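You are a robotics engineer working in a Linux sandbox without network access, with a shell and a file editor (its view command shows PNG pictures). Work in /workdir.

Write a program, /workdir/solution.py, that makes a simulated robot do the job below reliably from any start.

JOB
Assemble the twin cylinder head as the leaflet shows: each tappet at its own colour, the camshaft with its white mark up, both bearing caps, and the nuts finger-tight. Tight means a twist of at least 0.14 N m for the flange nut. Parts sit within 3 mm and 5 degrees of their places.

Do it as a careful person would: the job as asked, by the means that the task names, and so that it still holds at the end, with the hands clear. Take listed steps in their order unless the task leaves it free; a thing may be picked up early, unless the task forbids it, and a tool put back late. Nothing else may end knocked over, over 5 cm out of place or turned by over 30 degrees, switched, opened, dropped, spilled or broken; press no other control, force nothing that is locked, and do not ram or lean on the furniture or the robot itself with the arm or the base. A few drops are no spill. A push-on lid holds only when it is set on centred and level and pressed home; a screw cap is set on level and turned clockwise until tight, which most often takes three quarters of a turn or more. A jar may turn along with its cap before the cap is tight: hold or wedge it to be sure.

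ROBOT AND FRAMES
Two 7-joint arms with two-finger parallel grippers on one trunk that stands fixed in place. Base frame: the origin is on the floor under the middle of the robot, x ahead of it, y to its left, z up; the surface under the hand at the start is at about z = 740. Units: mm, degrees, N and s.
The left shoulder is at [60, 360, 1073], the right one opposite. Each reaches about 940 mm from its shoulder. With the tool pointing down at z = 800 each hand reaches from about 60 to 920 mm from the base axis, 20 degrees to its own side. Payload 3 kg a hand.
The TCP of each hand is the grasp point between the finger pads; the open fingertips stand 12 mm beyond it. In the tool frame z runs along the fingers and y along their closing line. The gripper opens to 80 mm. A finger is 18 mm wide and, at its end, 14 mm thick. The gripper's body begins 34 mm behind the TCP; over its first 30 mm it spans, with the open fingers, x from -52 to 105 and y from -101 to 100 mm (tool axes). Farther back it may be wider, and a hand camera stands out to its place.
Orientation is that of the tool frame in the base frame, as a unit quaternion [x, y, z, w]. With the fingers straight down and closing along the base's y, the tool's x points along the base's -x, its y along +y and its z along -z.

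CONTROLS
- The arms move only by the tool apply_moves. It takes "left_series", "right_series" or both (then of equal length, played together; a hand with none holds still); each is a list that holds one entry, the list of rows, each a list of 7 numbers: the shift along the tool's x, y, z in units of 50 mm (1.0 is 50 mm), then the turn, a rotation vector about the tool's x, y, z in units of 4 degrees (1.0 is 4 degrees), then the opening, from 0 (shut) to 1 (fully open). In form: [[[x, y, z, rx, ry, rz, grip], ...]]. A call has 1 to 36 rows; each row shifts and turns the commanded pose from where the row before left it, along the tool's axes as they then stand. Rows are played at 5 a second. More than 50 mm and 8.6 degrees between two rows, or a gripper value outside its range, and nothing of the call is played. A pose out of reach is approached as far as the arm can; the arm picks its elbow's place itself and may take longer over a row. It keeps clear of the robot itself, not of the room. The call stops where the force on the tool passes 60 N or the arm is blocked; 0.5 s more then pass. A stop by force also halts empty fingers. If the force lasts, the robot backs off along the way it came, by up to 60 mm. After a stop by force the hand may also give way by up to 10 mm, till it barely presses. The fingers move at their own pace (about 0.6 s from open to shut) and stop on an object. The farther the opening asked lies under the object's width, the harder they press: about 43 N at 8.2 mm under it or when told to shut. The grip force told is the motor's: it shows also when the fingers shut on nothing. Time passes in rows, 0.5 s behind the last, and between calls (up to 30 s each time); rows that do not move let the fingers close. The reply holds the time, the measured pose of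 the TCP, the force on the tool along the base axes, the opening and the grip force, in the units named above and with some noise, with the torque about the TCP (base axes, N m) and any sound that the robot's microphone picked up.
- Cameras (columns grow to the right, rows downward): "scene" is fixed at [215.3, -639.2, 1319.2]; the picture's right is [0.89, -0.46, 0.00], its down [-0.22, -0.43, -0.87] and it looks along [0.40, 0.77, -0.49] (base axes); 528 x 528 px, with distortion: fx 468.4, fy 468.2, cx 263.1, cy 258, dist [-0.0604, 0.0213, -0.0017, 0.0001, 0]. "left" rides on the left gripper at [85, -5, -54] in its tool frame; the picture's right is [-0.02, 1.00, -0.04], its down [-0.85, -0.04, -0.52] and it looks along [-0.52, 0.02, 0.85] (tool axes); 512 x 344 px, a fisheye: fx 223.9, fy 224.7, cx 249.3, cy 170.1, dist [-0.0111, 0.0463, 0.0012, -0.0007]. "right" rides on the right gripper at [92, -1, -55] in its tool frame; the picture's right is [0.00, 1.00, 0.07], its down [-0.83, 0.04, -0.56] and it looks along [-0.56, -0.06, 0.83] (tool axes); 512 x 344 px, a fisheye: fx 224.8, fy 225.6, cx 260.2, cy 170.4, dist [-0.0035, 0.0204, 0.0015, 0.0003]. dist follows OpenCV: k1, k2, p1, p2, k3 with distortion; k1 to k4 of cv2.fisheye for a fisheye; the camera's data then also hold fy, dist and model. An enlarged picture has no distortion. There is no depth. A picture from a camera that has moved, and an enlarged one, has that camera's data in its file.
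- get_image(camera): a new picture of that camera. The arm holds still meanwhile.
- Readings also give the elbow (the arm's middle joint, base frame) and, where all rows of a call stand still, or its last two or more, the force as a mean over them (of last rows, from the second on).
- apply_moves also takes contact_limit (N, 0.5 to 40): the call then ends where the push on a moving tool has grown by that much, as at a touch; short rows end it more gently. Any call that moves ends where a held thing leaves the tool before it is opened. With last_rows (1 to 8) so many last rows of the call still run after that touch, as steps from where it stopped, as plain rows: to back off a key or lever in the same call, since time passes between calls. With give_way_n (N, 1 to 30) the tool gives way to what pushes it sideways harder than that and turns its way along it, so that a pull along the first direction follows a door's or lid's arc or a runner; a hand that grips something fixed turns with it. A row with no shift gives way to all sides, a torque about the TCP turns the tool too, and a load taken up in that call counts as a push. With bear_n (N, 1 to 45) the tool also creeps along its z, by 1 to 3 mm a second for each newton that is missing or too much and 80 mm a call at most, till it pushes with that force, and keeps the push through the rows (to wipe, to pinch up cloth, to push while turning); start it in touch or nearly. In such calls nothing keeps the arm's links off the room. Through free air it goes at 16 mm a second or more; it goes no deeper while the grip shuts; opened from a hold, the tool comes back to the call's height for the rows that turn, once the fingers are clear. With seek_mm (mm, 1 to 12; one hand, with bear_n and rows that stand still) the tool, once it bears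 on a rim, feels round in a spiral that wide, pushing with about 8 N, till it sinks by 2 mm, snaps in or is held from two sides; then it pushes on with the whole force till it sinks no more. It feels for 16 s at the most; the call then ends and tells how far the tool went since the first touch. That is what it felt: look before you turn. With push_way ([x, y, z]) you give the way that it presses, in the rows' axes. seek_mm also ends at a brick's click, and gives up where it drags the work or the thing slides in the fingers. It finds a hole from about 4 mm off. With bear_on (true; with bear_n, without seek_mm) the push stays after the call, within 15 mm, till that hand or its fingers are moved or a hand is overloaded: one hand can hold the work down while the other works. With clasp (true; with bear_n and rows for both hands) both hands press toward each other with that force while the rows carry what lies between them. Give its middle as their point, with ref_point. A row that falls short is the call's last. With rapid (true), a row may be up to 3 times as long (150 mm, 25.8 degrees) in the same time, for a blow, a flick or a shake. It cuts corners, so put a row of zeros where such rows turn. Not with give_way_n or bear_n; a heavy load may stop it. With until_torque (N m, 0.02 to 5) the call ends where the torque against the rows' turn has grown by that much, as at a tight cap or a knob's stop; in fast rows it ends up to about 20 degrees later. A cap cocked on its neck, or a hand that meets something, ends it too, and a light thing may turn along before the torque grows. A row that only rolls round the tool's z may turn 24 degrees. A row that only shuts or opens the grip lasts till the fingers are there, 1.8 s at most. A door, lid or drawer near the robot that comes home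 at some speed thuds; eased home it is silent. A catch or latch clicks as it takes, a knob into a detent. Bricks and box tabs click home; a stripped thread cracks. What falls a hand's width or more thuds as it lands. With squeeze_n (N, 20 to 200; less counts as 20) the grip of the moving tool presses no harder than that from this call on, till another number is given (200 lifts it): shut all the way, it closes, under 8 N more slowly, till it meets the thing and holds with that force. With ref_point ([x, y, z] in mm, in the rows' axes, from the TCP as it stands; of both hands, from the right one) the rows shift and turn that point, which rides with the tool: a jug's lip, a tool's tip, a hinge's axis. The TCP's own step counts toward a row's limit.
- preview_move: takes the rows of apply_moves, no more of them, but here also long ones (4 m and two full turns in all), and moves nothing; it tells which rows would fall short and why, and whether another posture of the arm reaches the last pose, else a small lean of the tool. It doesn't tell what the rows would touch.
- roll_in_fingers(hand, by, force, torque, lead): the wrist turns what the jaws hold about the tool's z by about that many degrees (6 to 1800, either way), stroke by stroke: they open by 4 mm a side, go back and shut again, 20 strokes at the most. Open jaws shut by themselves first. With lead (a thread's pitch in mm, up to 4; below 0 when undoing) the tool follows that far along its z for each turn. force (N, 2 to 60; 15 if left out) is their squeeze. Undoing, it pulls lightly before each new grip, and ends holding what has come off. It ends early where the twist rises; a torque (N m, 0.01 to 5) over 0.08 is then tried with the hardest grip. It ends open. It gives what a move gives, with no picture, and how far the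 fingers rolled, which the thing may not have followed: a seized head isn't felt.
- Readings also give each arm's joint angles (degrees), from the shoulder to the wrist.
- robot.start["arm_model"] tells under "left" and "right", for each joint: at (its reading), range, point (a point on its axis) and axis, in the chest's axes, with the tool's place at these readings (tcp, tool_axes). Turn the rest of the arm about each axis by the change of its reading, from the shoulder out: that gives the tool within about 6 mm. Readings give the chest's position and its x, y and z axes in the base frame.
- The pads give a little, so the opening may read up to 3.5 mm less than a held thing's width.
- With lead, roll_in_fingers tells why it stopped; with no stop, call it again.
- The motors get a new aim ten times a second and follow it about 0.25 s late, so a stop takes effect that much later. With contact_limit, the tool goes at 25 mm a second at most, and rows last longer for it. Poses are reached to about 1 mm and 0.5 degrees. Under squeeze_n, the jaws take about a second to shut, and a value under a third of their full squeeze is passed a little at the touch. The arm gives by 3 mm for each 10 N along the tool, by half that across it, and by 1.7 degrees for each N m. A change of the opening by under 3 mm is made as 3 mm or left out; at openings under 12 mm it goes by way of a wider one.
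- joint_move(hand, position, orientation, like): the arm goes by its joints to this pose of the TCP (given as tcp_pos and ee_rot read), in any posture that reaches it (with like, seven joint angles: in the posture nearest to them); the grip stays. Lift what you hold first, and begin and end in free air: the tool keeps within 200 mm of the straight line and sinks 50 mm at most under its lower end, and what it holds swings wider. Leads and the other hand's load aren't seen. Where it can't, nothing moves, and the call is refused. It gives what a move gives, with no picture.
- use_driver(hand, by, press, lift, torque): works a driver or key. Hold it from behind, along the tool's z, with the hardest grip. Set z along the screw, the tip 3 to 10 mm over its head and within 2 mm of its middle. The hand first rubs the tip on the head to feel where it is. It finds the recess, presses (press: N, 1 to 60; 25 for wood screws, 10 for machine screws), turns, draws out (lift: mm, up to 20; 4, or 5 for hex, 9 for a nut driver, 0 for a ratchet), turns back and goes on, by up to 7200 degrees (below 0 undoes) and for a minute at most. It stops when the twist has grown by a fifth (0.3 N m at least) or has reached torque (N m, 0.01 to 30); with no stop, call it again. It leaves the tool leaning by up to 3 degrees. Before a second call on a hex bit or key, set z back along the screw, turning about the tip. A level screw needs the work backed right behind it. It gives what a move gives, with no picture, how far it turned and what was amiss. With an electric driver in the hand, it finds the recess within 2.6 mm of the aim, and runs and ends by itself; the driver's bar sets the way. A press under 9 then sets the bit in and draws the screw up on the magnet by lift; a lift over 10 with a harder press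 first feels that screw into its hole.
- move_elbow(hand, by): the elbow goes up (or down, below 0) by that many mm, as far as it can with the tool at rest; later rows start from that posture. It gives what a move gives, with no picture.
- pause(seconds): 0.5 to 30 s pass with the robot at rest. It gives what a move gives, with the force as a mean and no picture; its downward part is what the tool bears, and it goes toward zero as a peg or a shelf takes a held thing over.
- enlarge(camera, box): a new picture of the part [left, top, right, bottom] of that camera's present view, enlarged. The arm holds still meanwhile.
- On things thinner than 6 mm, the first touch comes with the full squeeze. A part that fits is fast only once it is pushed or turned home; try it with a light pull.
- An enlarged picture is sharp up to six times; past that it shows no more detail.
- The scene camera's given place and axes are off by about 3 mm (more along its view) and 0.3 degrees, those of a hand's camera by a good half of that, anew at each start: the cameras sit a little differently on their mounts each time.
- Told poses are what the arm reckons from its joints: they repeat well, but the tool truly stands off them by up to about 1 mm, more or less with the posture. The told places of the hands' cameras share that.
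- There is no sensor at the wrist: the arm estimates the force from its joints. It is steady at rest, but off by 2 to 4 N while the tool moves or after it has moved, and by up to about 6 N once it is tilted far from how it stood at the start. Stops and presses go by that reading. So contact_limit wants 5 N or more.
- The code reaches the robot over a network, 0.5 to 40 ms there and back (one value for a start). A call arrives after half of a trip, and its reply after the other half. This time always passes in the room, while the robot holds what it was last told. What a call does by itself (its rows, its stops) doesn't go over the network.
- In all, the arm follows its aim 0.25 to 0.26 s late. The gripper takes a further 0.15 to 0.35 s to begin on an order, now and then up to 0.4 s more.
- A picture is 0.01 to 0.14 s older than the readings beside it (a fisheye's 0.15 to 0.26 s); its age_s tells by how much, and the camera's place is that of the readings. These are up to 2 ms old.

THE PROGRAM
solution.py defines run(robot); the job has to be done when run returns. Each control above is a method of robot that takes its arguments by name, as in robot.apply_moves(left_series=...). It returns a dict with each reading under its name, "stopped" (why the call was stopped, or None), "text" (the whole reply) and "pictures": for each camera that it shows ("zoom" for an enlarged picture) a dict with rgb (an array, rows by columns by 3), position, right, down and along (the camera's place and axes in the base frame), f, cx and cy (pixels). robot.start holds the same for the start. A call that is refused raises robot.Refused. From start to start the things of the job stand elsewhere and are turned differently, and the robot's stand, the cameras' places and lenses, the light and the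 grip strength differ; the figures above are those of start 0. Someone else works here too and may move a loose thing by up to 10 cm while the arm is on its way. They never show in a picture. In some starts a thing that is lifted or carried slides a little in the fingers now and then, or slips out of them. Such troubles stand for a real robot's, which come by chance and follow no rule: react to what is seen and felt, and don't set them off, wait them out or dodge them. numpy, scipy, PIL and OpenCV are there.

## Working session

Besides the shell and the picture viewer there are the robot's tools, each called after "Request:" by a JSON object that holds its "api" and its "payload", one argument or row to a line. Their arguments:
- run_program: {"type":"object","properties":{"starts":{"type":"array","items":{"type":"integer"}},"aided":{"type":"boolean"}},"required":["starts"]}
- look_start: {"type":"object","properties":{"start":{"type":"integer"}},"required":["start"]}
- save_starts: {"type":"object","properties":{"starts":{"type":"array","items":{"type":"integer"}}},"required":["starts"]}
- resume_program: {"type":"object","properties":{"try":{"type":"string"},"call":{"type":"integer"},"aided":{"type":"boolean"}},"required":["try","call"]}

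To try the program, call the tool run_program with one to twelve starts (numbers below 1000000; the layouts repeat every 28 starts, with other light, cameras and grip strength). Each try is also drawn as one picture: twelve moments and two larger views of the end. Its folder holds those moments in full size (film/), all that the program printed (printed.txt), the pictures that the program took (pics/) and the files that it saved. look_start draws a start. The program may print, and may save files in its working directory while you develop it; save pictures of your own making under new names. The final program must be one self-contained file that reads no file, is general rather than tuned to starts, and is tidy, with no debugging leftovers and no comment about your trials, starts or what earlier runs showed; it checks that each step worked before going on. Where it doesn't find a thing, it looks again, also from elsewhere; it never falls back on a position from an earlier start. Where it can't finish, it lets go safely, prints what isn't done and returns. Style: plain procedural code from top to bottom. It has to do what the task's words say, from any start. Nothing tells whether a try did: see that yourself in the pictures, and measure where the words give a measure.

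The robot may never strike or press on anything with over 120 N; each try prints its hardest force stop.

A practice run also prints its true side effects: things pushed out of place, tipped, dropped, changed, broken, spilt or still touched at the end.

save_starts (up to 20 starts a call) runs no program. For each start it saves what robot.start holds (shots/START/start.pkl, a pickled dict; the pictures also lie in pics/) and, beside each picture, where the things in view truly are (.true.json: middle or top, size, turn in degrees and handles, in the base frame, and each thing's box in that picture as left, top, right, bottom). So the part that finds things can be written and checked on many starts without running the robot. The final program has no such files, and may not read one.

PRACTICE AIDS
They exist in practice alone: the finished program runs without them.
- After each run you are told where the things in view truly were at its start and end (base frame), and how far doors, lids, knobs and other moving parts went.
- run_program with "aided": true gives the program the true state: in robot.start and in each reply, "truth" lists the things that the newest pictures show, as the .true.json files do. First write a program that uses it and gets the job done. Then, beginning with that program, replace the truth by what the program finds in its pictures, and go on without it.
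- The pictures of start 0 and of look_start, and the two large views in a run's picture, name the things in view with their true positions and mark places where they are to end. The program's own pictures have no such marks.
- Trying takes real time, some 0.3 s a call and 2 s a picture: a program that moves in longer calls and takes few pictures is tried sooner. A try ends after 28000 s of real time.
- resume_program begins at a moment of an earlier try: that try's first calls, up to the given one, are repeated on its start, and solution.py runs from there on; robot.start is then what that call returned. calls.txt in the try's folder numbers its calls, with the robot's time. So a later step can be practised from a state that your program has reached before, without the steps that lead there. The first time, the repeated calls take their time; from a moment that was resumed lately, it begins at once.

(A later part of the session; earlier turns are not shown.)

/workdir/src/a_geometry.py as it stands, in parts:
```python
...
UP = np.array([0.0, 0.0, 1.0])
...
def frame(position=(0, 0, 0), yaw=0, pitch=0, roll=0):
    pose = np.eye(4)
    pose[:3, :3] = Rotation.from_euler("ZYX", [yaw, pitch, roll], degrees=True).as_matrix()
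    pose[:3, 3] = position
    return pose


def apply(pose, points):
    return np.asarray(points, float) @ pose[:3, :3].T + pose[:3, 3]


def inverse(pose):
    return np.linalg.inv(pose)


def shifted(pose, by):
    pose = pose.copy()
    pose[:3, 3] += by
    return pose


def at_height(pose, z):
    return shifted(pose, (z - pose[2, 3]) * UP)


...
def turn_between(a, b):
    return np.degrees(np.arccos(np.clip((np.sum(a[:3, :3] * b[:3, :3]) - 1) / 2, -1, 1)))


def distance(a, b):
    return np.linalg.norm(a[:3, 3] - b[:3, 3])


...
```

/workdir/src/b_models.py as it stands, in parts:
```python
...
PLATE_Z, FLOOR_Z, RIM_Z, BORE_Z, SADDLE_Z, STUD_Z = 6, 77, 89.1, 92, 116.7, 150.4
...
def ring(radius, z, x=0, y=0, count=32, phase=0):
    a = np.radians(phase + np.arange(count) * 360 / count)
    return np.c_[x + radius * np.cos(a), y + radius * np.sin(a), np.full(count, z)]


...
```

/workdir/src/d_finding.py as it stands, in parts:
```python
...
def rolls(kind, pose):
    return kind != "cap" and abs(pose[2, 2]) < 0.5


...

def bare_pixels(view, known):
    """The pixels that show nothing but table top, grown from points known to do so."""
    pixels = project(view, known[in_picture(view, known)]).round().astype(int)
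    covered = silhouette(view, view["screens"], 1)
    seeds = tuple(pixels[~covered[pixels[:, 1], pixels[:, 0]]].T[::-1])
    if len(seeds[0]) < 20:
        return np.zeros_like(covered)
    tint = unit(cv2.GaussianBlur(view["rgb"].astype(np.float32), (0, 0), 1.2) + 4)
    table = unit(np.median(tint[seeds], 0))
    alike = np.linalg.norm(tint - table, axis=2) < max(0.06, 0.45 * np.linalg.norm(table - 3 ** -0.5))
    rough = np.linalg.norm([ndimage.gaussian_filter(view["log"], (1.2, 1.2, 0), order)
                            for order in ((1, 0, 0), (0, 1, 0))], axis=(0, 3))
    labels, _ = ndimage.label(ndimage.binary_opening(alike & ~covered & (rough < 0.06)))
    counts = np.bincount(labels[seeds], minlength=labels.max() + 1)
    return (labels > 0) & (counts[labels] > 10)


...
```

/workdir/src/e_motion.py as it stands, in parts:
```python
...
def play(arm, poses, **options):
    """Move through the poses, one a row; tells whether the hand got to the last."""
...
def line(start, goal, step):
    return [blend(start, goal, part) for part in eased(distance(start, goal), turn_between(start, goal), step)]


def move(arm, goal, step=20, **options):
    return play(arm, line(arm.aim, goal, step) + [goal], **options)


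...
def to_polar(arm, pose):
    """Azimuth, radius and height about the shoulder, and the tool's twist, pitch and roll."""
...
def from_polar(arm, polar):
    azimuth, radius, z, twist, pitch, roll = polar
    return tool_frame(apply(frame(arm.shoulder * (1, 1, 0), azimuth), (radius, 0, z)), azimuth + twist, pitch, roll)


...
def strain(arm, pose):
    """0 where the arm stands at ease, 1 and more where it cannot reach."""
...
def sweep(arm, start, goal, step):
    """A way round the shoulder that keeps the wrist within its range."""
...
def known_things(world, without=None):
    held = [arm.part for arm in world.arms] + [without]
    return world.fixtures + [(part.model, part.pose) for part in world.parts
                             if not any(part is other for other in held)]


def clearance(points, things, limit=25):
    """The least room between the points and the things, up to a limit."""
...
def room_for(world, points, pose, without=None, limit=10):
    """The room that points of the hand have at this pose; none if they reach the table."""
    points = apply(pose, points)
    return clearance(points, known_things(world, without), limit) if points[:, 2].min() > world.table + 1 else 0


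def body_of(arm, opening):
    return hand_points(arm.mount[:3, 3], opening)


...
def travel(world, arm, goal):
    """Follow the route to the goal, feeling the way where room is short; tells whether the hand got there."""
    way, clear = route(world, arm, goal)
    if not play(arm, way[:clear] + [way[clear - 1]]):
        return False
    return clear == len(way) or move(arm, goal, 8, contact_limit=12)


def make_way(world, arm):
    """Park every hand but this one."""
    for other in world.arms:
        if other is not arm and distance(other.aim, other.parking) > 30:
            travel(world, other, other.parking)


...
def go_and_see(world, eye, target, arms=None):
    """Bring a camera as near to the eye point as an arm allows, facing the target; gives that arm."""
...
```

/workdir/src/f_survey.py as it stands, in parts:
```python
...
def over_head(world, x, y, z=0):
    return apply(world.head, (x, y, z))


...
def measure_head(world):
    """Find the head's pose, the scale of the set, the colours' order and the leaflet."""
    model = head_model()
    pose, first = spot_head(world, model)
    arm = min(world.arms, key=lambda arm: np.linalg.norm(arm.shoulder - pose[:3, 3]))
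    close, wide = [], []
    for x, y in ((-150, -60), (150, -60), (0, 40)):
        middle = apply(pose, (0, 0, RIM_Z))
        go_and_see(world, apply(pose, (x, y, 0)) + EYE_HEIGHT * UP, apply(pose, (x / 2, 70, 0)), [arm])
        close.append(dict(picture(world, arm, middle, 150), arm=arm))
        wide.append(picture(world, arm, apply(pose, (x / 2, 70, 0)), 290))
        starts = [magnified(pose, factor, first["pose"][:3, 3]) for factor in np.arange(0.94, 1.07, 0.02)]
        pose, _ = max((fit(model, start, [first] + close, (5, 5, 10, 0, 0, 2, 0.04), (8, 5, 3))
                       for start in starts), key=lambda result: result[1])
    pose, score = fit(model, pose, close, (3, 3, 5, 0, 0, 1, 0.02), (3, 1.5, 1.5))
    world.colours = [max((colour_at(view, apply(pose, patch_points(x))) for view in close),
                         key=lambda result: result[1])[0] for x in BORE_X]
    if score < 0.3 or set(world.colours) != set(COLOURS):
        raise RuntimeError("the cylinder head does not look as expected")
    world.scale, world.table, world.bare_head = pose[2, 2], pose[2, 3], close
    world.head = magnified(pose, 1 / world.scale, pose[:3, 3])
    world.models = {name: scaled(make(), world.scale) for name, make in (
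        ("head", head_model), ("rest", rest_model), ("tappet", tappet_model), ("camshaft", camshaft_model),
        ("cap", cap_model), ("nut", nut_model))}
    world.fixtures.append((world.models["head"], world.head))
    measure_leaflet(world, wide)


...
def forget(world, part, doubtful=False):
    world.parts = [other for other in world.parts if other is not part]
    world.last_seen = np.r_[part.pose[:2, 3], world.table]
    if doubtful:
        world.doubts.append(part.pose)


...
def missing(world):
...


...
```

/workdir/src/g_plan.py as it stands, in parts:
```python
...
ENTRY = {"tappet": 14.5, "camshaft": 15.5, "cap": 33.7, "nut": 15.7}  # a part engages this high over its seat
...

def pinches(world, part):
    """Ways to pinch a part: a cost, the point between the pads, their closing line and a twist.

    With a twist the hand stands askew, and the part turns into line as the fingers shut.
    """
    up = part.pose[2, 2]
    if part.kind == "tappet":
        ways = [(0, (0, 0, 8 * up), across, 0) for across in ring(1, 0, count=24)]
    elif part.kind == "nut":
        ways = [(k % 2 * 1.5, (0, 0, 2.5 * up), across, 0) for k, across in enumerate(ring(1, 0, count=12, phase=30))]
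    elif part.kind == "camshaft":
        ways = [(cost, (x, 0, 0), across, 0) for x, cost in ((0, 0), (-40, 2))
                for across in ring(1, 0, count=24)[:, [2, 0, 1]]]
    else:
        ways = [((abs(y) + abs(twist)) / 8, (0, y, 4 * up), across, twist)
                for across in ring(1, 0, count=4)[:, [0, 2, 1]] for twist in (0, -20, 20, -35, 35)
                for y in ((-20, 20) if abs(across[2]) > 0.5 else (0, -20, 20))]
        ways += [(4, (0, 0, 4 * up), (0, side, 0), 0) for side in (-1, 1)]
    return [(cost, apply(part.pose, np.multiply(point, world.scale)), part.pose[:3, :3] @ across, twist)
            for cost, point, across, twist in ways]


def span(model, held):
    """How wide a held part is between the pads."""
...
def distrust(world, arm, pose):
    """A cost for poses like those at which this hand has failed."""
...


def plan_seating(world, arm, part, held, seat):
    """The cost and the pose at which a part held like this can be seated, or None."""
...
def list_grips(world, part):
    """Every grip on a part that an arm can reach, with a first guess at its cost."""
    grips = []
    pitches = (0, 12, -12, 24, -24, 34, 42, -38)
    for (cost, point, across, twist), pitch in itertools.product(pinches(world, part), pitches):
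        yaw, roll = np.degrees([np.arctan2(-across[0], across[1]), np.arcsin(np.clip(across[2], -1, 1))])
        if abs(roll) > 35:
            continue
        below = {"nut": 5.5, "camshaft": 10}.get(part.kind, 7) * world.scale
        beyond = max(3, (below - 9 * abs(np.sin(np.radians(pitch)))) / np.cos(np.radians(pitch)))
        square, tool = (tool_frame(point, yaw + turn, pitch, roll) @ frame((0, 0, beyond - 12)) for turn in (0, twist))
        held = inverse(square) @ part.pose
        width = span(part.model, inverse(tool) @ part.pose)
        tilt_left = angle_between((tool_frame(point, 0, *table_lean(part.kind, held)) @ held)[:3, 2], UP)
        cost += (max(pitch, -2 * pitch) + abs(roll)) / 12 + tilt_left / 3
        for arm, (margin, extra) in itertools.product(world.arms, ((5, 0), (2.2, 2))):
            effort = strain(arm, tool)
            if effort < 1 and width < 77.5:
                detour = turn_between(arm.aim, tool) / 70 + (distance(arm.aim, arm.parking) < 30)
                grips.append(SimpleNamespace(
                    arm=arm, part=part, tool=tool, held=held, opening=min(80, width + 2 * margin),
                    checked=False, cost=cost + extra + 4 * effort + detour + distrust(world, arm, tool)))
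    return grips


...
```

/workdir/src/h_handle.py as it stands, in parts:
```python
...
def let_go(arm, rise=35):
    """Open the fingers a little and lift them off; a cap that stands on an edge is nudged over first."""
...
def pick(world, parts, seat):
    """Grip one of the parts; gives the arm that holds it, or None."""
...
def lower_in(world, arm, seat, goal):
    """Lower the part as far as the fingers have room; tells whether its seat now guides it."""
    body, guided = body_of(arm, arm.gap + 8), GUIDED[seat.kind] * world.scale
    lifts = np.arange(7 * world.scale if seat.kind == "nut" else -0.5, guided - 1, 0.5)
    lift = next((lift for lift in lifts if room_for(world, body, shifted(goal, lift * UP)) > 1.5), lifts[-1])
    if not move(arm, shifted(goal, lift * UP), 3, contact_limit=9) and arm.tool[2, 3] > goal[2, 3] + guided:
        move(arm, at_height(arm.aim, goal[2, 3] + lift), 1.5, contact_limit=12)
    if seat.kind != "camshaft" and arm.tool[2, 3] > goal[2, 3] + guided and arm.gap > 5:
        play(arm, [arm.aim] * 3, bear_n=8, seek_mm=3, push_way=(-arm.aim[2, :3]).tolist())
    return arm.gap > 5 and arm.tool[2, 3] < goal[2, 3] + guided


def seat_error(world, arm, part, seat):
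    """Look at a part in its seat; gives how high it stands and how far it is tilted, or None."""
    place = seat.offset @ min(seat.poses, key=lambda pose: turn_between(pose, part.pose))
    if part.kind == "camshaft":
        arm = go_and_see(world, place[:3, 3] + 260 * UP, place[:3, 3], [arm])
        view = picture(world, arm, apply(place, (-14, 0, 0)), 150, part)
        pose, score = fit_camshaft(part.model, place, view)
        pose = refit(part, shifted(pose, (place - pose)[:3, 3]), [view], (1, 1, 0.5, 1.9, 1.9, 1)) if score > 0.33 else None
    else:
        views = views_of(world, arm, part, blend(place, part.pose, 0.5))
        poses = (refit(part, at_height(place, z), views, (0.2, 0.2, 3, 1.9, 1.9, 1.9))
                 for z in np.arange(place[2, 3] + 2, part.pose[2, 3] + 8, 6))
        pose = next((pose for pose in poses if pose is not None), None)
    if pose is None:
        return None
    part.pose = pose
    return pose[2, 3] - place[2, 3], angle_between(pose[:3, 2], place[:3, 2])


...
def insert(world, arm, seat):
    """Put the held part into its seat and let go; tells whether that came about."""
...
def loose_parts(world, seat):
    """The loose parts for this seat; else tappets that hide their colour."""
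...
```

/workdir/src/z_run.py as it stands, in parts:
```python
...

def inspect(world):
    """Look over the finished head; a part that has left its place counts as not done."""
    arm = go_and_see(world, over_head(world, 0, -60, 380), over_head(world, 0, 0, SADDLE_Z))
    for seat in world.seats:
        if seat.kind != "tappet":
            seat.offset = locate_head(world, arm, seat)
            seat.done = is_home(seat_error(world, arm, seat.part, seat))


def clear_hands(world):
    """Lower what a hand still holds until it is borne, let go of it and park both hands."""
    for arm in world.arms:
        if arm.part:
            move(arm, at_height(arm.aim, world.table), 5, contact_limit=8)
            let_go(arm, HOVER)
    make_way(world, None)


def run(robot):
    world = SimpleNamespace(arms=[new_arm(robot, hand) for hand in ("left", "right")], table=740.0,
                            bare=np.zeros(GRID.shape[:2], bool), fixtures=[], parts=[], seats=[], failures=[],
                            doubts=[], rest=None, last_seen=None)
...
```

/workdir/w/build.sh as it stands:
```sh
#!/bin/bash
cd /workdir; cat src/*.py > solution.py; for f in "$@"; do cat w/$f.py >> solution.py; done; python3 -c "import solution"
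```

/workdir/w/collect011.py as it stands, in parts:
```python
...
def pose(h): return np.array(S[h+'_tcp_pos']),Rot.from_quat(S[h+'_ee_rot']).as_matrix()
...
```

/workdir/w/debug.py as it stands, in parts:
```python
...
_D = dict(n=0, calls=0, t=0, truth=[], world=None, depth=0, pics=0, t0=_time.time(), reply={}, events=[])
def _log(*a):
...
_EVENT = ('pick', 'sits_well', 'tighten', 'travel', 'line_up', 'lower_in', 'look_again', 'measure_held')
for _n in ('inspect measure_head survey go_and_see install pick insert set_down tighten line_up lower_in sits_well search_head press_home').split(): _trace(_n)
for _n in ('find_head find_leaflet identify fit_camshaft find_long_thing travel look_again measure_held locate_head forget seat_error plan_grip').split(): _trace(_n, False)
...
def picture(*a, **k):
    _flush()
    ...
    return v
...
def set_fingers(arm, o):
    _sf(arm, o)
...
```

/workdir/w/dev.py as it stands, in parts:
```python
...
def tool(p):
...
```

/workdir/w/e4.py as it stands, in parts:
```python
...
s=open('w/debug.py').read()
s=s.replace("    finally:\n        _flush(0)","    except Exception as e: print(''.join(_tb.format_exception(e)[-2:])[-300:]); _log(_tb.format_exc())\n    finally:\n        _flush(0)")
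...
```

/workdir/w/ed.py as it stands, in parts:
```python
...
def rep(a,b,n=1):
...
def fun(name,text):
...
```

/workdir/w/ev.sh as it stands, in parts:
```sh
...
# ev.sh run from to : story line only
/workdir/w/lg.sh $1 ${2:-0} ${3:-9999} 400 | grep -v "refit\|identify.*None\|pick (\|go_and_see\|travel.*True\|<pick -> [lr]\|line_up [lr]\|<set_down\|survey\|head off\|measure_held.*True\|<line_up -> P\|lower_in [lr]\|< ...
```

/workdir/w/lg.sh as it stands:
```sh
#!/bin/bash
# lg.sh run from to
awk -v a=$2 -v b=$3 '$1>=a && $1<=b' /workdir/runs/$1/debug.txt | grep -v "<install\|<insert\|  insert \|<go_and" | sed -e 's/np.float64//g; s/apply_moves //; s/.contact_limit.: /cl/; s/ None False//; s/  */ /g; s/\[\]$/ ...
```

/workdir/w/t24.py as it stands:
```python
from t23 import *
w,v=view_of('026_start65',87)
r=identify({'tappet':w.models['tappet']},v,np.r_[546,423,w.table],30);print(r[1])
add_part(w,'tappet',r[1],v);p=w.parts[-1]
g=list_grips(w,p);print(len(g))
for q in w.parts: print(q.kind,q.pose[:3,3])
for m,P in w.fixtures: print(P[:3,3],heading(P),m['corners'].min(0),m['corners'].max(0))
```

View /workdir/w/m.png

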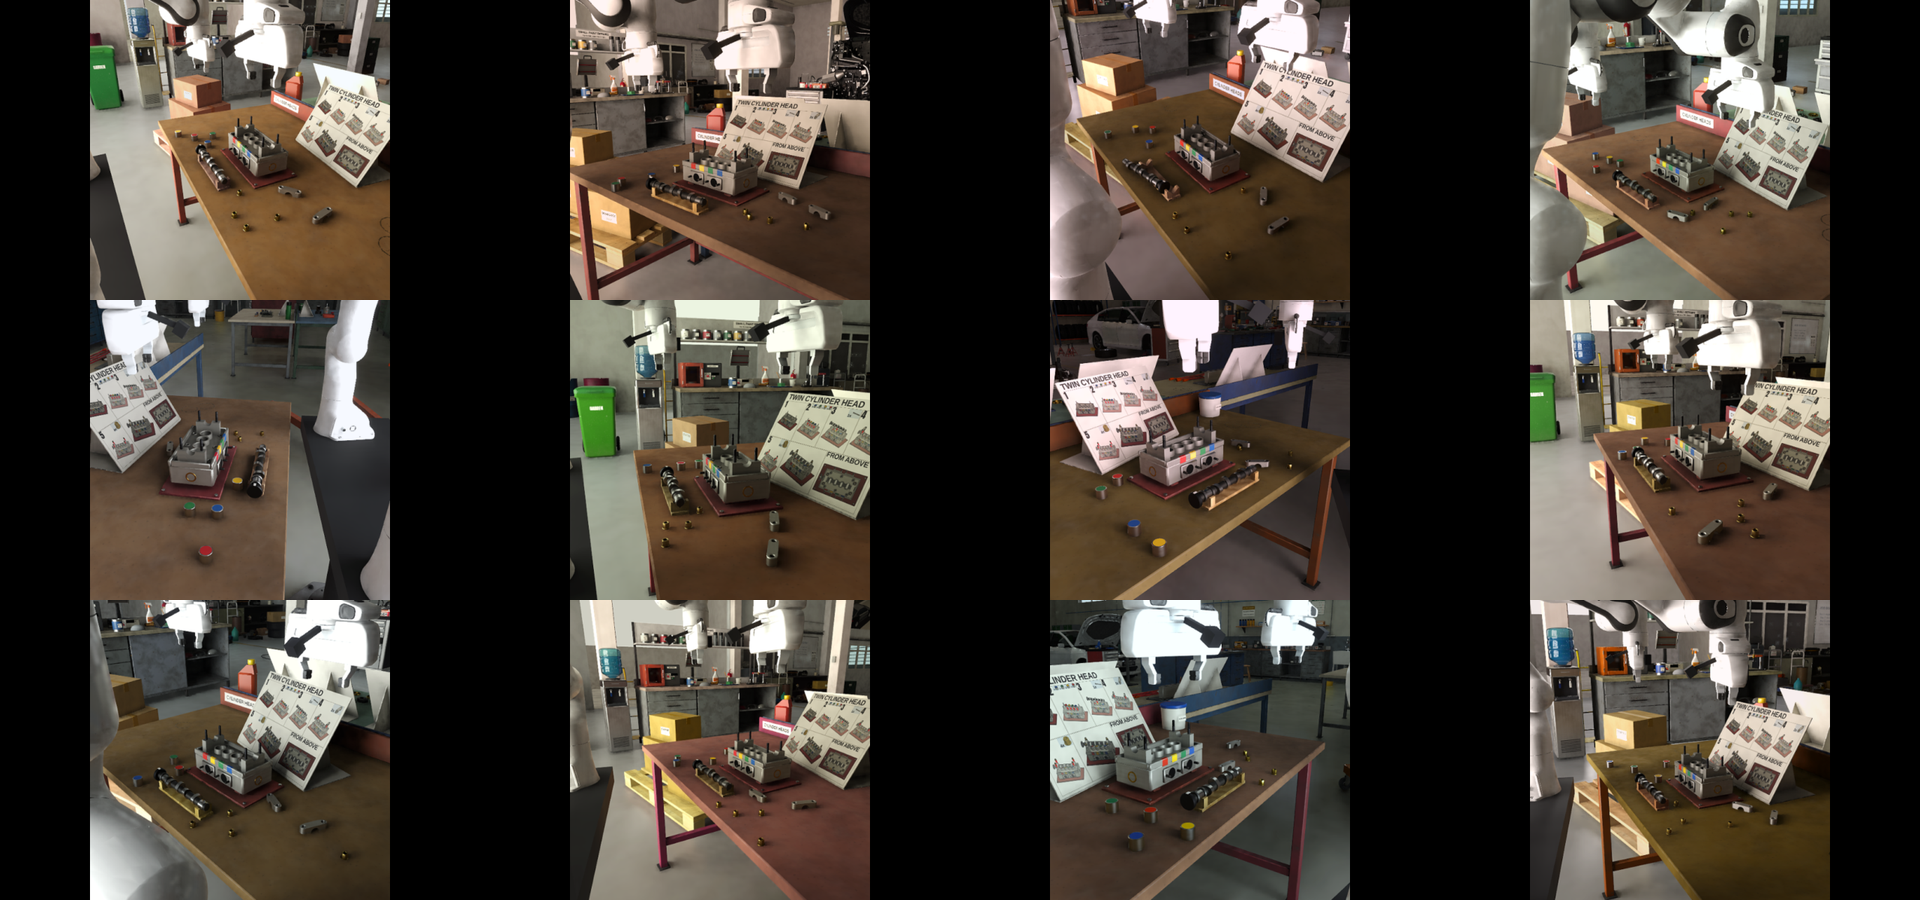

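```bash
cd /workdir && cat >> w/t24.py <<'E'
seat=[s for s in w.seats if not s.done][0]
w.failures=[]
for a in w.arms: a.part=None
R=[]
for q in g:
    pts=apply(q.tool,body_of(q.arm,q.opening))
    R.append((room_for(w,body_of(q.arm,q.opening),q.tool,p),pts[:,2].min()-w.table,[round(clearance(pts,[t]),0) for t in known_things(w,p) if clearance(pts,[t])<5],q.arm.hand,to_polar(q.arm,q.tool)[3:].round(),round(q.opening)))
for r in sorted(R,key=lambda r:-r[0])[:12]: print(r)
from PIL import Image
Image.fromarray(v['rgb']).save('w/m.png')
E
python3 w/t24.py; w/ev.sh 026_start65 70 110
```

```text
[[ -0.     0.74  -0.67 546.9 ]
 [ -0.    -0.67  -0.74 423.87]
 [ -1.    -0.     0.01 747.8 ]
 [  0.     0.     0.     1.  ]]
160
camshaft [505.9  222.32 764.2 ]
cap [608.76  81.65 741.86]
nut [511.88  -2.67 739.99]
nut [481.59  60.15 740.01]
tappet [410.41 452.99 746.06]
tappet [422.68 511.77 746.31]
tappet [668.77 319.01 821.08]
nut [ 525.09 -144.08  740.13]
nut [579.93 -19.45 740.19]
cap [712.07 -12.49 741.62]
tappet [546.9  423.87 747.8 ]
[681.72 261.38 733.31] -77.39284698947039 [-146.14  -82.81    0.  ] [146.14  82.81 146.53]
[896.71 278.79 734.25] -88.84294167731748 [-223.78   -3.14    0.  ] [223.78 208.09 281.29]
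[505.3  222.08 733.1 ] -77.48003990451632 [-107.17  -21.43    0.  ] [107.17  21.43  29.91]
(0, np.float64(-8.72700630683778), [np.float64(-33.0)], 'left', array([-139.,   -0.,  -30.]), 39)
(0, np.float64(-7.3224400229867115), [np.float64(-33.0)], 'left', array([-139.,   -0.,  -30.]), 33)
(0, np.float64(-8.727006306837893), [np.float64(-32.0)], 'left', array([-139.,   12.,  -30.]), 39)
(0, np.float64(-7.322440022986825), [np.float64(-32.0)], 'left', array([-139.,   12.,  -30.]), 33)
(0, np.float64(-8.727006306837893), [np.float64(-30.0)], 'left', array([-139.,  -12.,  -30.]), 39)
(0, np.float64(-7.322440022986825), [np.float64(-30.0)], 'left', array([-139.,  -12.,  -30.]), 33)
(0, np.float64(-10.790895560050103), [np.float64(-34.0)], 'left', array([-139.,   24.,  -30.]), 39)
(0, np.float64(-10.790895560050103), [np.float64(-34.0)], 'left', array([-139.,   24.,  -30.]), 33)
(0, np.float64(-10.790895560050103), [np.float64(-31.0)], 'left', array([-140.,  -24.,  -30.]), 39)
(0, np.float64(-10.790895560050103), [np.float64(-31.0)], 'left', array([-140.,  -24.,  -30.]), 33)
(0, np.float64(-16.473970784724543), [np.float64(-25.0), np.float64(3.0)], 'left', array([-139.,   34.,  -30.]), 39)
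(0, np.float64(-16.473970784724543), [np.float64(-25.0), np.float64(3.0)], 'left', array([-139.,   34.,  -30.]), 33)
 73 109 err tappet -> (-1.39,0.70) 
 73 109 install seat[677 280 821]
 74 109 plan left P([556 436 759] y-75 t180.0) w39 c-1 
 76 113 id 10 -> (tappet,P([556 437 745] y0 t0.0)) 
 77 113 plan left P([556 437 758] y-74 t180.0) w39 c-1 
 80 120 shut 27.7
 83 122 * {} [557.5, 437.8, 889] F [0.3, 1.9, -0] gap 0 ['row 7 (left hand): the held thing left the tool']
 83 122 travel left P([677 280 860] y-32 t179.7) -> False 
 83 122 <line_up -> None 
 83 122 set_down left seat
 83 122 forget {tappet P([557 437 876] y0 t0.3) False yellow} -> None 
 87 128 id 30 -> (tappet,P([545 423 747] y-132 t89.7)) [1.5s]
 87 128 forget {tappet P([545 423 747] y-132 t89.7) False None} doubtful=True -> None 
 87 128 plan None 
 87 128 <pick -> None 
 92 131 id 30 -> (tappet,P([548 421 748 ] y-132 t90.4)) [1.4s]
 92 131 forget {tappet P([548 421 748 ] y-132 t90.4) False None} doubtful=True -> None 
 92 131 plan None 
 92 131 <pick -> None 
 96 135 id 30 -> (tappet,P([547 421 748 ] y-132 t90.0)) [1.2s]
 96 135 forget {tappet P([547 421 748 ] y-132 t90.0) False None} doubtful=True -> None 
 96 135 plan None 
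 96 135 <pick -> None 
 101 138 id 30 -> (tappet,P([548 421 748 ] y-132 t90.8)) [1.3s]
 103 138 id 30 -> (tappet,P([545 423 747] y-131 t90.3)) [1.3s]
 108 147 id 30 -> (tappet,P([545 423 747] y-131 t89.6)) [1.5s]
 110 147 id 30 -> (tappet,P([545 423 748 ] y-132 t89.5)) [1.6s]
```

View /workdir/w/m.png

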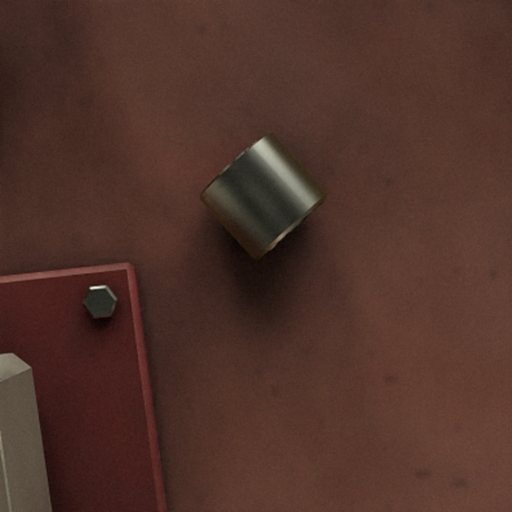

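```bash
cd /workdir && ls runs | wc -l; grep -B6 "left the tool" runs/*/debug.txt | grep "left the tool\|shut\|plan_grip" | sed -e 's/runs.//; s/.debug.txt//; s/  */ /g; s/plan_grip ({\([a-z]*\).*->/\1/; s/; the commanded.*//; s/stopped in//' | cut -c1-150 | tail -70; cat runs/026_start65/printed.txt | head; ls runs/026_start65 | grep -v "^o0"
```

```text
79
015_start1: 214 310 * apply_moves {} [746.6, 68.1, 947.8] F [-1.9, -0.8, -0.1] gap 0.0 ['heard: thud, thud', ' row 21 (right hand): the held thing lef
019_start11- 50 66 shut 26.2
019_start11: 53 71 * apply_moves {} [560.2, 486.6, 949.2] F [-1.8, 0.8, 0.9] gap 0.0 ['heard: thud', ' row 20 (left hand): the held thing left the too
019_start5- 52 73 shut 30.8
019_start5: 55 75 * apply_moves {} [498.3, 197.8, 869.0] F [-0.2, 0.0, 0.2] gap 0.0 [' row 6 (right hand): the held thing left the tool
019_start5- 66 94 shut 30.8
019_start5: 69 96 * apply_moves {} [507.5, 202.2, 847.9] F [0.9, -0.5, -0.1] gap 0.0 [' row 6 (right hand): the held thing left the tool
019_start5- 119 178 shut 30.8
019_start5: 122 182 * apply_moves {} [593.3, 85.6, 959.2] F [-0.5, 0.3, 0.0] gap 0.0 ['heard: thud', ' row 17 (left hand): the held thing left the too
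021_start37- 80 100 cap left P([711.9 -12.8 751. ] y-5.7 t180.0) w29.5 c0.8 
021_start37- 83 107 shut 19.0
021_start37: 85 108 * apply_moves {} [712.2, -13.1, 805.3] F [-0.6, 1.9, 0.9] gap 0.0 [' row 6 (left hand): the held thing left the tool
021_start37- 116 155 cap left P([608. 81.3 751.2] y-74.9 t179.8) w29.5 c0.8 
021_start37- 119 162 shut 19.0
021_start37: 121 163 * apply_moves {} [607.4, 80.9, 816.0] F [1.2, 0.3, 0.4] gap 0.0 [' row 6 (left hand): the held thing left the tool
025_start31- 237 362 camshaft left P([550.2 154.6 779.1] y-89.6 t178.9) w29.3 c0.6 
025_start31- 240 369 shut 18.9
025_start31: 244 372 * apply_moves {} [550.9, 153.9, 857.5] F [1.4, -1.3, -0.6] gap 0.0 [' row 3 (left hand): the held thing left the tool
025_start31: 265 419 * apply_moves {} [549.6, 152.7, 813.5] F [0.5, 2.1, -0.4] gap 0.0 [' row 10 (right hand): the held thing left the tool
025_start33- 105 150 shut 30.5
025_start33: 108 152 * apply_moves {} [568.0, 198.9, 873.1] F [0.1, -0.1, 0.5] gap 0.0 [' row 6 (left hand): the held thing left the tool
025_start38- 102 147 shut 27.8
025_start38: 105 149 * apply_moves {} [450.1, 336.4, 877.0] F [1.6, 1.0, -0.6] gap 0.0 [' row 6 (left hand): the held thing left the tool
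025_start38: 268 433 * apply_moves {} [552.9, 143.8, 812.1] F [-2.6, -1.4, -0.3] gap 0.0 [' row 6 (right hand): the held thing left the tool
025_start38- 530 899 shut 72.6
025_start38: 533 902 * apply_moves {} [515.2, 381.8, 881.8] F [-1.4, 1.7, 0.3] gap 22.7 [' row 7 (left hand): the held thing left the tool
026_start57- 269 459 shut 12.2
026_start57: 272 462 * apply_moves {} [685.5, -240.0, 879.4] F [0.8, 1.1, 0.7] gap 0.0 [' row 7 (right hand): the held thing left the tool
026_start63- 119 199 shut 31.5
026_start63: 122 203 * apply_moves {} [670.6, 28.2, 908.6] F [-2.7, 0.5, -1.0] gap 20.1 [' row 17 (left hand): the held thing left the tool
026_start65- 80 120 shut 27.7
026_start65: 83 122 * apply_moves {} [557.5, 437.8, 889.4] F [0.3, 1.9, -0.6] gap 0.0 [' row 7 (left hand): the held thing left the tool
Stopped: a tappet is nowhere to be seen
Not fitted: yellow tappet, green tappet, blue tappet, camshaft, cap, cap, nut, nut, nut, nut
TRUE tap4 385.3/90 cam1 197.8/0 cap2 215.9/0 nut4 368.2/0
real 555 cpu 141 travel@83 line_up@83 pick@87 pick@92 pick@96
bare.png
calls.txt
debug.txt
film
film.png
pics
printed.txt
solution.py
world.pkl
```

```bash
cd /workdir && cp -r src w/src_026 && cat w/ed.py && cat > w/e1.py <<'E'
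import sys; sys.path.insert(0,'w')
from ed import *
fun('eased','''def rows_for(start, goal, step):
    return max(distance(start, goal) / step, turn_between(start, goal) / 8)


def eased(rows):
    """Fractions of a move, one a row, so that it starts and ends gently."""
    count = max(1, int(np.ceil(1.5 * rows)))
    share = np.arange(1, count + 1) / count
    return share ** 2 * (3 - 2 * share)
''')
rep("eased(distance(start, goal), turn_between(start, goal), step)]","eased(rows_for(start, goal, step))]")
fun('sweep','''def sweep(arm, stops, step):
    """A smooth way through polar places, which keeps the wrist within its range."""
    poses = [from_polar(arm, stop) for stop in stops]
    rows = np.cumsum([0] + [rows_for(start, goal, step) + 1e-6 for start, goal in zip(poses, poses[1:])])
    return [from_polar(arm, [np.interp(part * rows[-1], rows, column) for column in stops.T])
            for part in eased(rows[-1])]
''')
fun('route','''def climb(world, arm, body, stops):
    """For each polar place in turn, the height that clears everything up to there."""
    heights = [world.table + 75]
    for stop in stops:
        z = max(heights[-1], stop[2])
        while room_for(world, body, at_height(from_polar(arm, stop), z), limit=20) < 18:
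            z += 10
        heights.append(z)
    return np.array(heights[1:])


def route(world, arm, goal):
    """A low way up, over everything and down to the goal, and how many of its poses are well clear."""
    body = body_of(arm, max(arm.gap, arm.opening))
    if arm.part:
        body = np.vstack([body, apply(arm.held, arm.part.model["edges"][:, :3])])
    first, last = to_polar(arm, arm.aim), to_polar(arm, goal)
    stops = np.linspace(first, last, 2 + int(distance(arm.aim, goal) / 25 + np.abs(last - first)[3:].sum() / 15))
    stops[:, 2] = stops[:, 2].min()
    heights = np.minimum(climb(world, arm, body, stops), climb(world, arm, body, stops[::-1])[::-1])
    stops[:, 2] = ndimage.grey_dilation(heights, structure=-20.0 * np.maximum(abs(np.arange(-15, 16)) - 1, 0))
    step = 22 if arm.part else 38
    up = line(arm.aim, from_polar(arm, stops[0]), step) + sweep(arm, stops, step)
    down = line(up[-1], goal, step)
    clear = list(itertools.takewhile(lambda pose: room_for(world, body, pose) > 9, down))
    return up + down, len(up + clear)
''')
fun('pinches','''def pinches(world, part):
    """Ways to pinch a part: a cost, the point between the pads, their closing line and a twist.

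    With a twist the hand stands askew, and the part turns into line as the fingers shut.
    """
    up = part.pose[2, 2]
    endwise = [(5, (0, 0, 0), side * UP) for side in (-1, 1)]
    if part.kind == "tappet":
        ways = [(0, (0, 0, 8 * up), across) for across in ring(1, 0, count=24)] + endwise
    elif part.kind == "nut":
        ways = [(k % 2 * 1.5, (0, 0, 2.5 * up), across)
                for k, across in enumerate(ring(1, 0, count=12, phase=30))] + endwise
    elif part.kind == "camshaft":
        ways = [(cost, (x, 0, 0), across) for x, cost in ((0, 0), (-40, 2))
                for across in ring(1, 0, count=24)[:, [2, 0, 1]]]
    else:
        ways = [(abs(y) / 8, (0, y, 4 * up), across) for across in ring(1, 0, count=4)[:, [0, 2, 1]]
                for y in ((-20, 20) if abs(across[2]) > 0.5 else (0, -20, 20, -27, 27))]
        ways += [(4, (0, 0, 4 * up), (0, side, 0)) for side in (-1, 1)]
    twists = (0, -20, 20, -35, 35) if part.kind == "cap" or rolls(part.kind, part.pose) else (0,)
    return [(cost + abs(twist) / 8, apply(part.pose, np.multiply(point, world.scale)), part.pose[:3, :3] @ across, twist)
            for cost, point, across in ways for twist in twists]
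''')
rep('return kind != "cap" and abs(pose[2, 2]) < 0.5','return kind in ("tappet", "nut") and abs(pose[2, 2]) < 0.5')
rep('''    lift = next((lift for lift in lifts if room_for(world, body, shifted(goal, lift * UP)) > 1.5), lifts[-1])''',
'''    margin = 4.5 if seat.kind == "cap" else 1.5
    lift = next((lift for lift in lifts if room_for(world, body, shifted(goal, lift * UP)) > margin), lifts[-1])''')
E
python3 w/e1.py; grep -n "eased\|sweep(" src/*.py
```

```text
import glob
def rep(a,b,n=1):
    hit=[f for f in sorted(glob.glob('/workdir/src/*.py')) if a in open(f).read()]
    assert len(hit)==1,(hit,a)
    s=open(hit[0]).read();assert n==0 or s.count(a)==n,(s.count(a),a)
    open(hit[0],'w').write(s.replace(a,b))
def fun(name,text):
    import re
    hit=[f for f in sorted(glob.glob('/workdir/src/*.py')) if f'\ndef {name}(' in open(f).read()]
    assert len(hit)==1,(hit,name)
    s=open(hit[0]).read();a=s.index(f'\ndef {name}(')+1;b=s.find('\n\n\n',a);b=len(s) if b<0 else b+3
    open(hit[0],'w').write(s[:a]+(text.strip('\n')+'\n\n\n' if text.strip() else '')+s[b:])
src/e_motion.py:56:def eased(rows):
src/e_motion.py:64:    return [blend(start, goal, part) for part in eased(rows_for(start, goal, step))]
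src/e_motion.py:116:def sweep(arm, stops, step):
src/e_motion.py:121:            for part in eased(rows[-1])]
src/e_motion.py:178:    up = line(arm.aim, from_polar(arm, stops[0]), step) + sweep(arm, stops, step)
```

```bash
cd /workdir && cat > w/e2.py <<'E'
import sys; sys.path.insert(0,'w')
from ed import *
rep('''    body = body_of(arm, max(arm.gap, arm.opening))
    if arm.part:
        body = np.vstack([body, apply(arm.held, arm.part.model["edges"][:, :3])])
    first, last = to_polar(arm, arm.aim), to_polar(arm, goal)
    stops = np.linspace(first, last, 2 + int(distance(arm.aim, goal) / 25 + np.abs(last - first)[3:].sum() / 15))
    stops[:, 2] = stops[:, 2].min()
''','''    first, last = to_polar(arm, arm.aim), to_polar(arm, goal)
    stops = np.linspace(first, last, 2 + int(distance(arm.aim, goal) / 25 + np.abs(last - first)[3:].sum() / 15))
    body = body_of(arm, max(arm.gap, arm.opening))
    if arm.part:
        body = np.vstack([body, apply(arm.held, arm.part.model["edges"][:, :3])])
        stops[:, 2] = stops[:, 2].min()
''')
rep('''        for arm, (margin, extra) in itertools.product(world.arms, ((5, 0), (2.2, 2))):
            effort = strain(arm, tool)
            if effort < 1 and width < 77.5:
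                detour = turn_between(arm.aim, tool) / 70 + (distance(arm.aim, arm.parking) < 30)
                grips.append(SimpleNamespace(
                    arm=arm, part=part, tool=tool, held=held, opening=min(80, width + 2 * margin),
                    checked=False, cost=cost + extra + 4 * effort + detour + distrust(world, arm, tool)))
''','''        for arm in world.arms:
            effort = strain(arm, tool)
            if effort < 1 and width < 77.5:
                detour = turn_between(arm.aim, tool) / 70 + (distance(arm.aim, arm.parking) < 30)
                total = cost + 4 * effort + detour + distrust(world, arm, tool)
                grips += [SimpleNamespace(arm=arm, part=part, tool=shifted(tool, -shallow * tool[:3, 2]),
                                          held=shifted(held, shallow * UP), opening=min(80, width + 2 * margin),
                                          checked=False, cost=total + extra)
                          for margin, shallow, extra in ((5, 0, 0), (2.2, 0, 2), (2.2, 3, 8))]
''')
rep('''    world.parts = [other for other in world.parts if other is not part]''','''    world.parts = [other for other in world.parts if other is not part or part.seated]''')
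rep('''        arm = go_and_see(world, place[:3, 3] + 260 * UP, place[:3, 3], [arm])''','''        arm = go_and_see(world, place[:3, 3] + 260 * UP, place[:3, 3])''')
rep('''def inspect(world):''','''def align_camshaft(world):
    """Turn the white mark up again if the work on the bearings has rolled the camshaft."""
    seat = next(seat for seat in world.seats if seat.kind == "camshaft")
    for _ in range(3):
        error = seat_error(world, None, seat.part, seat)
        if error is None or error[1] < 2.8:
            return
        arm = pick(world, [seat.part], seat)
        if arm:
            pose = arm.tool @ arm.held
            upright = pose @ frame(roll=-np.degrees(np.arctan2(pose[2, 1], pose[2, 2])))
            move(arm, upright @ inverse(pose) @ arm.aim, 1, contact_limit=20)
            let_go(arm)


def inspect(world):''')
rep('''        for seat in world.seats:
            install(world, seat)
''','''        for kind, seats in itertools.groupby(world.seats, lambda seat: seat.kind):
            for seat in seats:
                install(world, seat)
            if kind in ("cap", "nut"):
                align_camshaft(world)
''')
# change detection on the head
rep('''    rough = np.linalg.norm([ndimage.gaussian_filter(view["log"], (1.2, 1.2, 0), order)
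                            for order in ((1, 0, 0), (0, 1, 0))], axis=(0, 3))
    labels, _ = ndimage.label(ndimage.binary_opening(alike & ~covered & (rough < 0.06)))''','''    labels, _ = ndimage.label(ndimage.binary_opening(alike & ~covered & (roughness(view["log"]) < 0.06)))''')
rep('''def bare_pixels(view, known):''','''def roughness(image):
    return np.linalg.norm([ndimage.gaussian_filter(image, (1.2, 1.2, 0), order)
                           for order in ((1, 0, 0), (0, 1, 0))], axis=(0, 3))


def bare_pixels(view, known):''')
rep('''    for x, y in ((-150, -60), (150, -60), (0, 40)):''','''    for x, y in ((-150, -90), (150, -90), (130, 70), (-130, 70)):''')
E
python3 w/e2.py
cat > w/x5.py <<'E'


def _dump_view(v): return {k: x for k, x in v.items() if k not in ('log', 'best', 'arm', 'screens', 'fingers')}
def _drop_on_head(world, seat, rng):
    arm = None
    while arm is None: arm = pick(world, loose_parts(world, seat), seat)
    part = arm.part
    goal = plan_seating(world, arm, part, arm.held, seat)[1] @ inverse(arm.held)
    way, _ = route(world, arm, shifted(goal, (ENTRY[seat.kind] + 12) * UP))
    over = [i for i, p in enumerate(way) if (abs(apply(inverse(world.head), p[:3, 3])[:2]) < (140, 80)).all() and distance(at_height(p, 0), at_height(goal, 0)) > 8]
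    k = rng.choice(over); play(arm, way[:k + 1] + [way[k]])
    arm.part = None; set_fingers(arm, arm.gap + 6); arm.robot.pause(seconds=2); forget(world, part); _log('FORCED DROP', part.kind)
    move(arm, shifted(arm.aim, 30 * UP))
def _collect(world, name):
    out = []
    for ref in world.bare_head:
        arm = ref['arm']; make_way(world, arm); arm.opening = 80.0; travel(world, arm, ref['tool'])
        v = picture(world, arm, over_head(world, 0, 0, RIM_Z * world.scale), 150); T = list(_D['truth']); C = []
        for t in T:
            c = np.array(t['centre']); l = apply(inverse(world.head), c)
            if t['name'].split()[-1] in missing(world) and (abs(l[:2]) < (175, 110)).all():
                C.append((t, _dump_view(picture(world, arm, c + rng0.normal(0, 4, 3), 60))))
        out.append(dict(ref=_dump_view(ref), now=_dump_view(v), truth=T, close=C))
    _pickle.dump(dict(views=out, head=world.head, scale=world.scale, fixtures=world.fixtures, known=known_things(world), missing=missing(world)), open(name, 'wb'))
rng0 = np.random.default_rng(1)
_install = install
def install(world, seat):
    rng = np.random.default_rng(int(world.head[0, 3] * 100))
    if rng.random() < .5:
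        for s in world.seats[:4]: _drop_on_head(world, s, rng)
    else:
        _install(world, world.seats[4])
        for s in world.seats[5:]: _drop_on_head(world, s, rng)
    _collect(world, 'lost.pkl')
    raise RuntimeError('collected')
E
sed -i "s/'inspect measure_head/'inspect align_camshaft measure_head/" w/debug.py; w/build.sh quick debug x5
```

```text
(no output)
```

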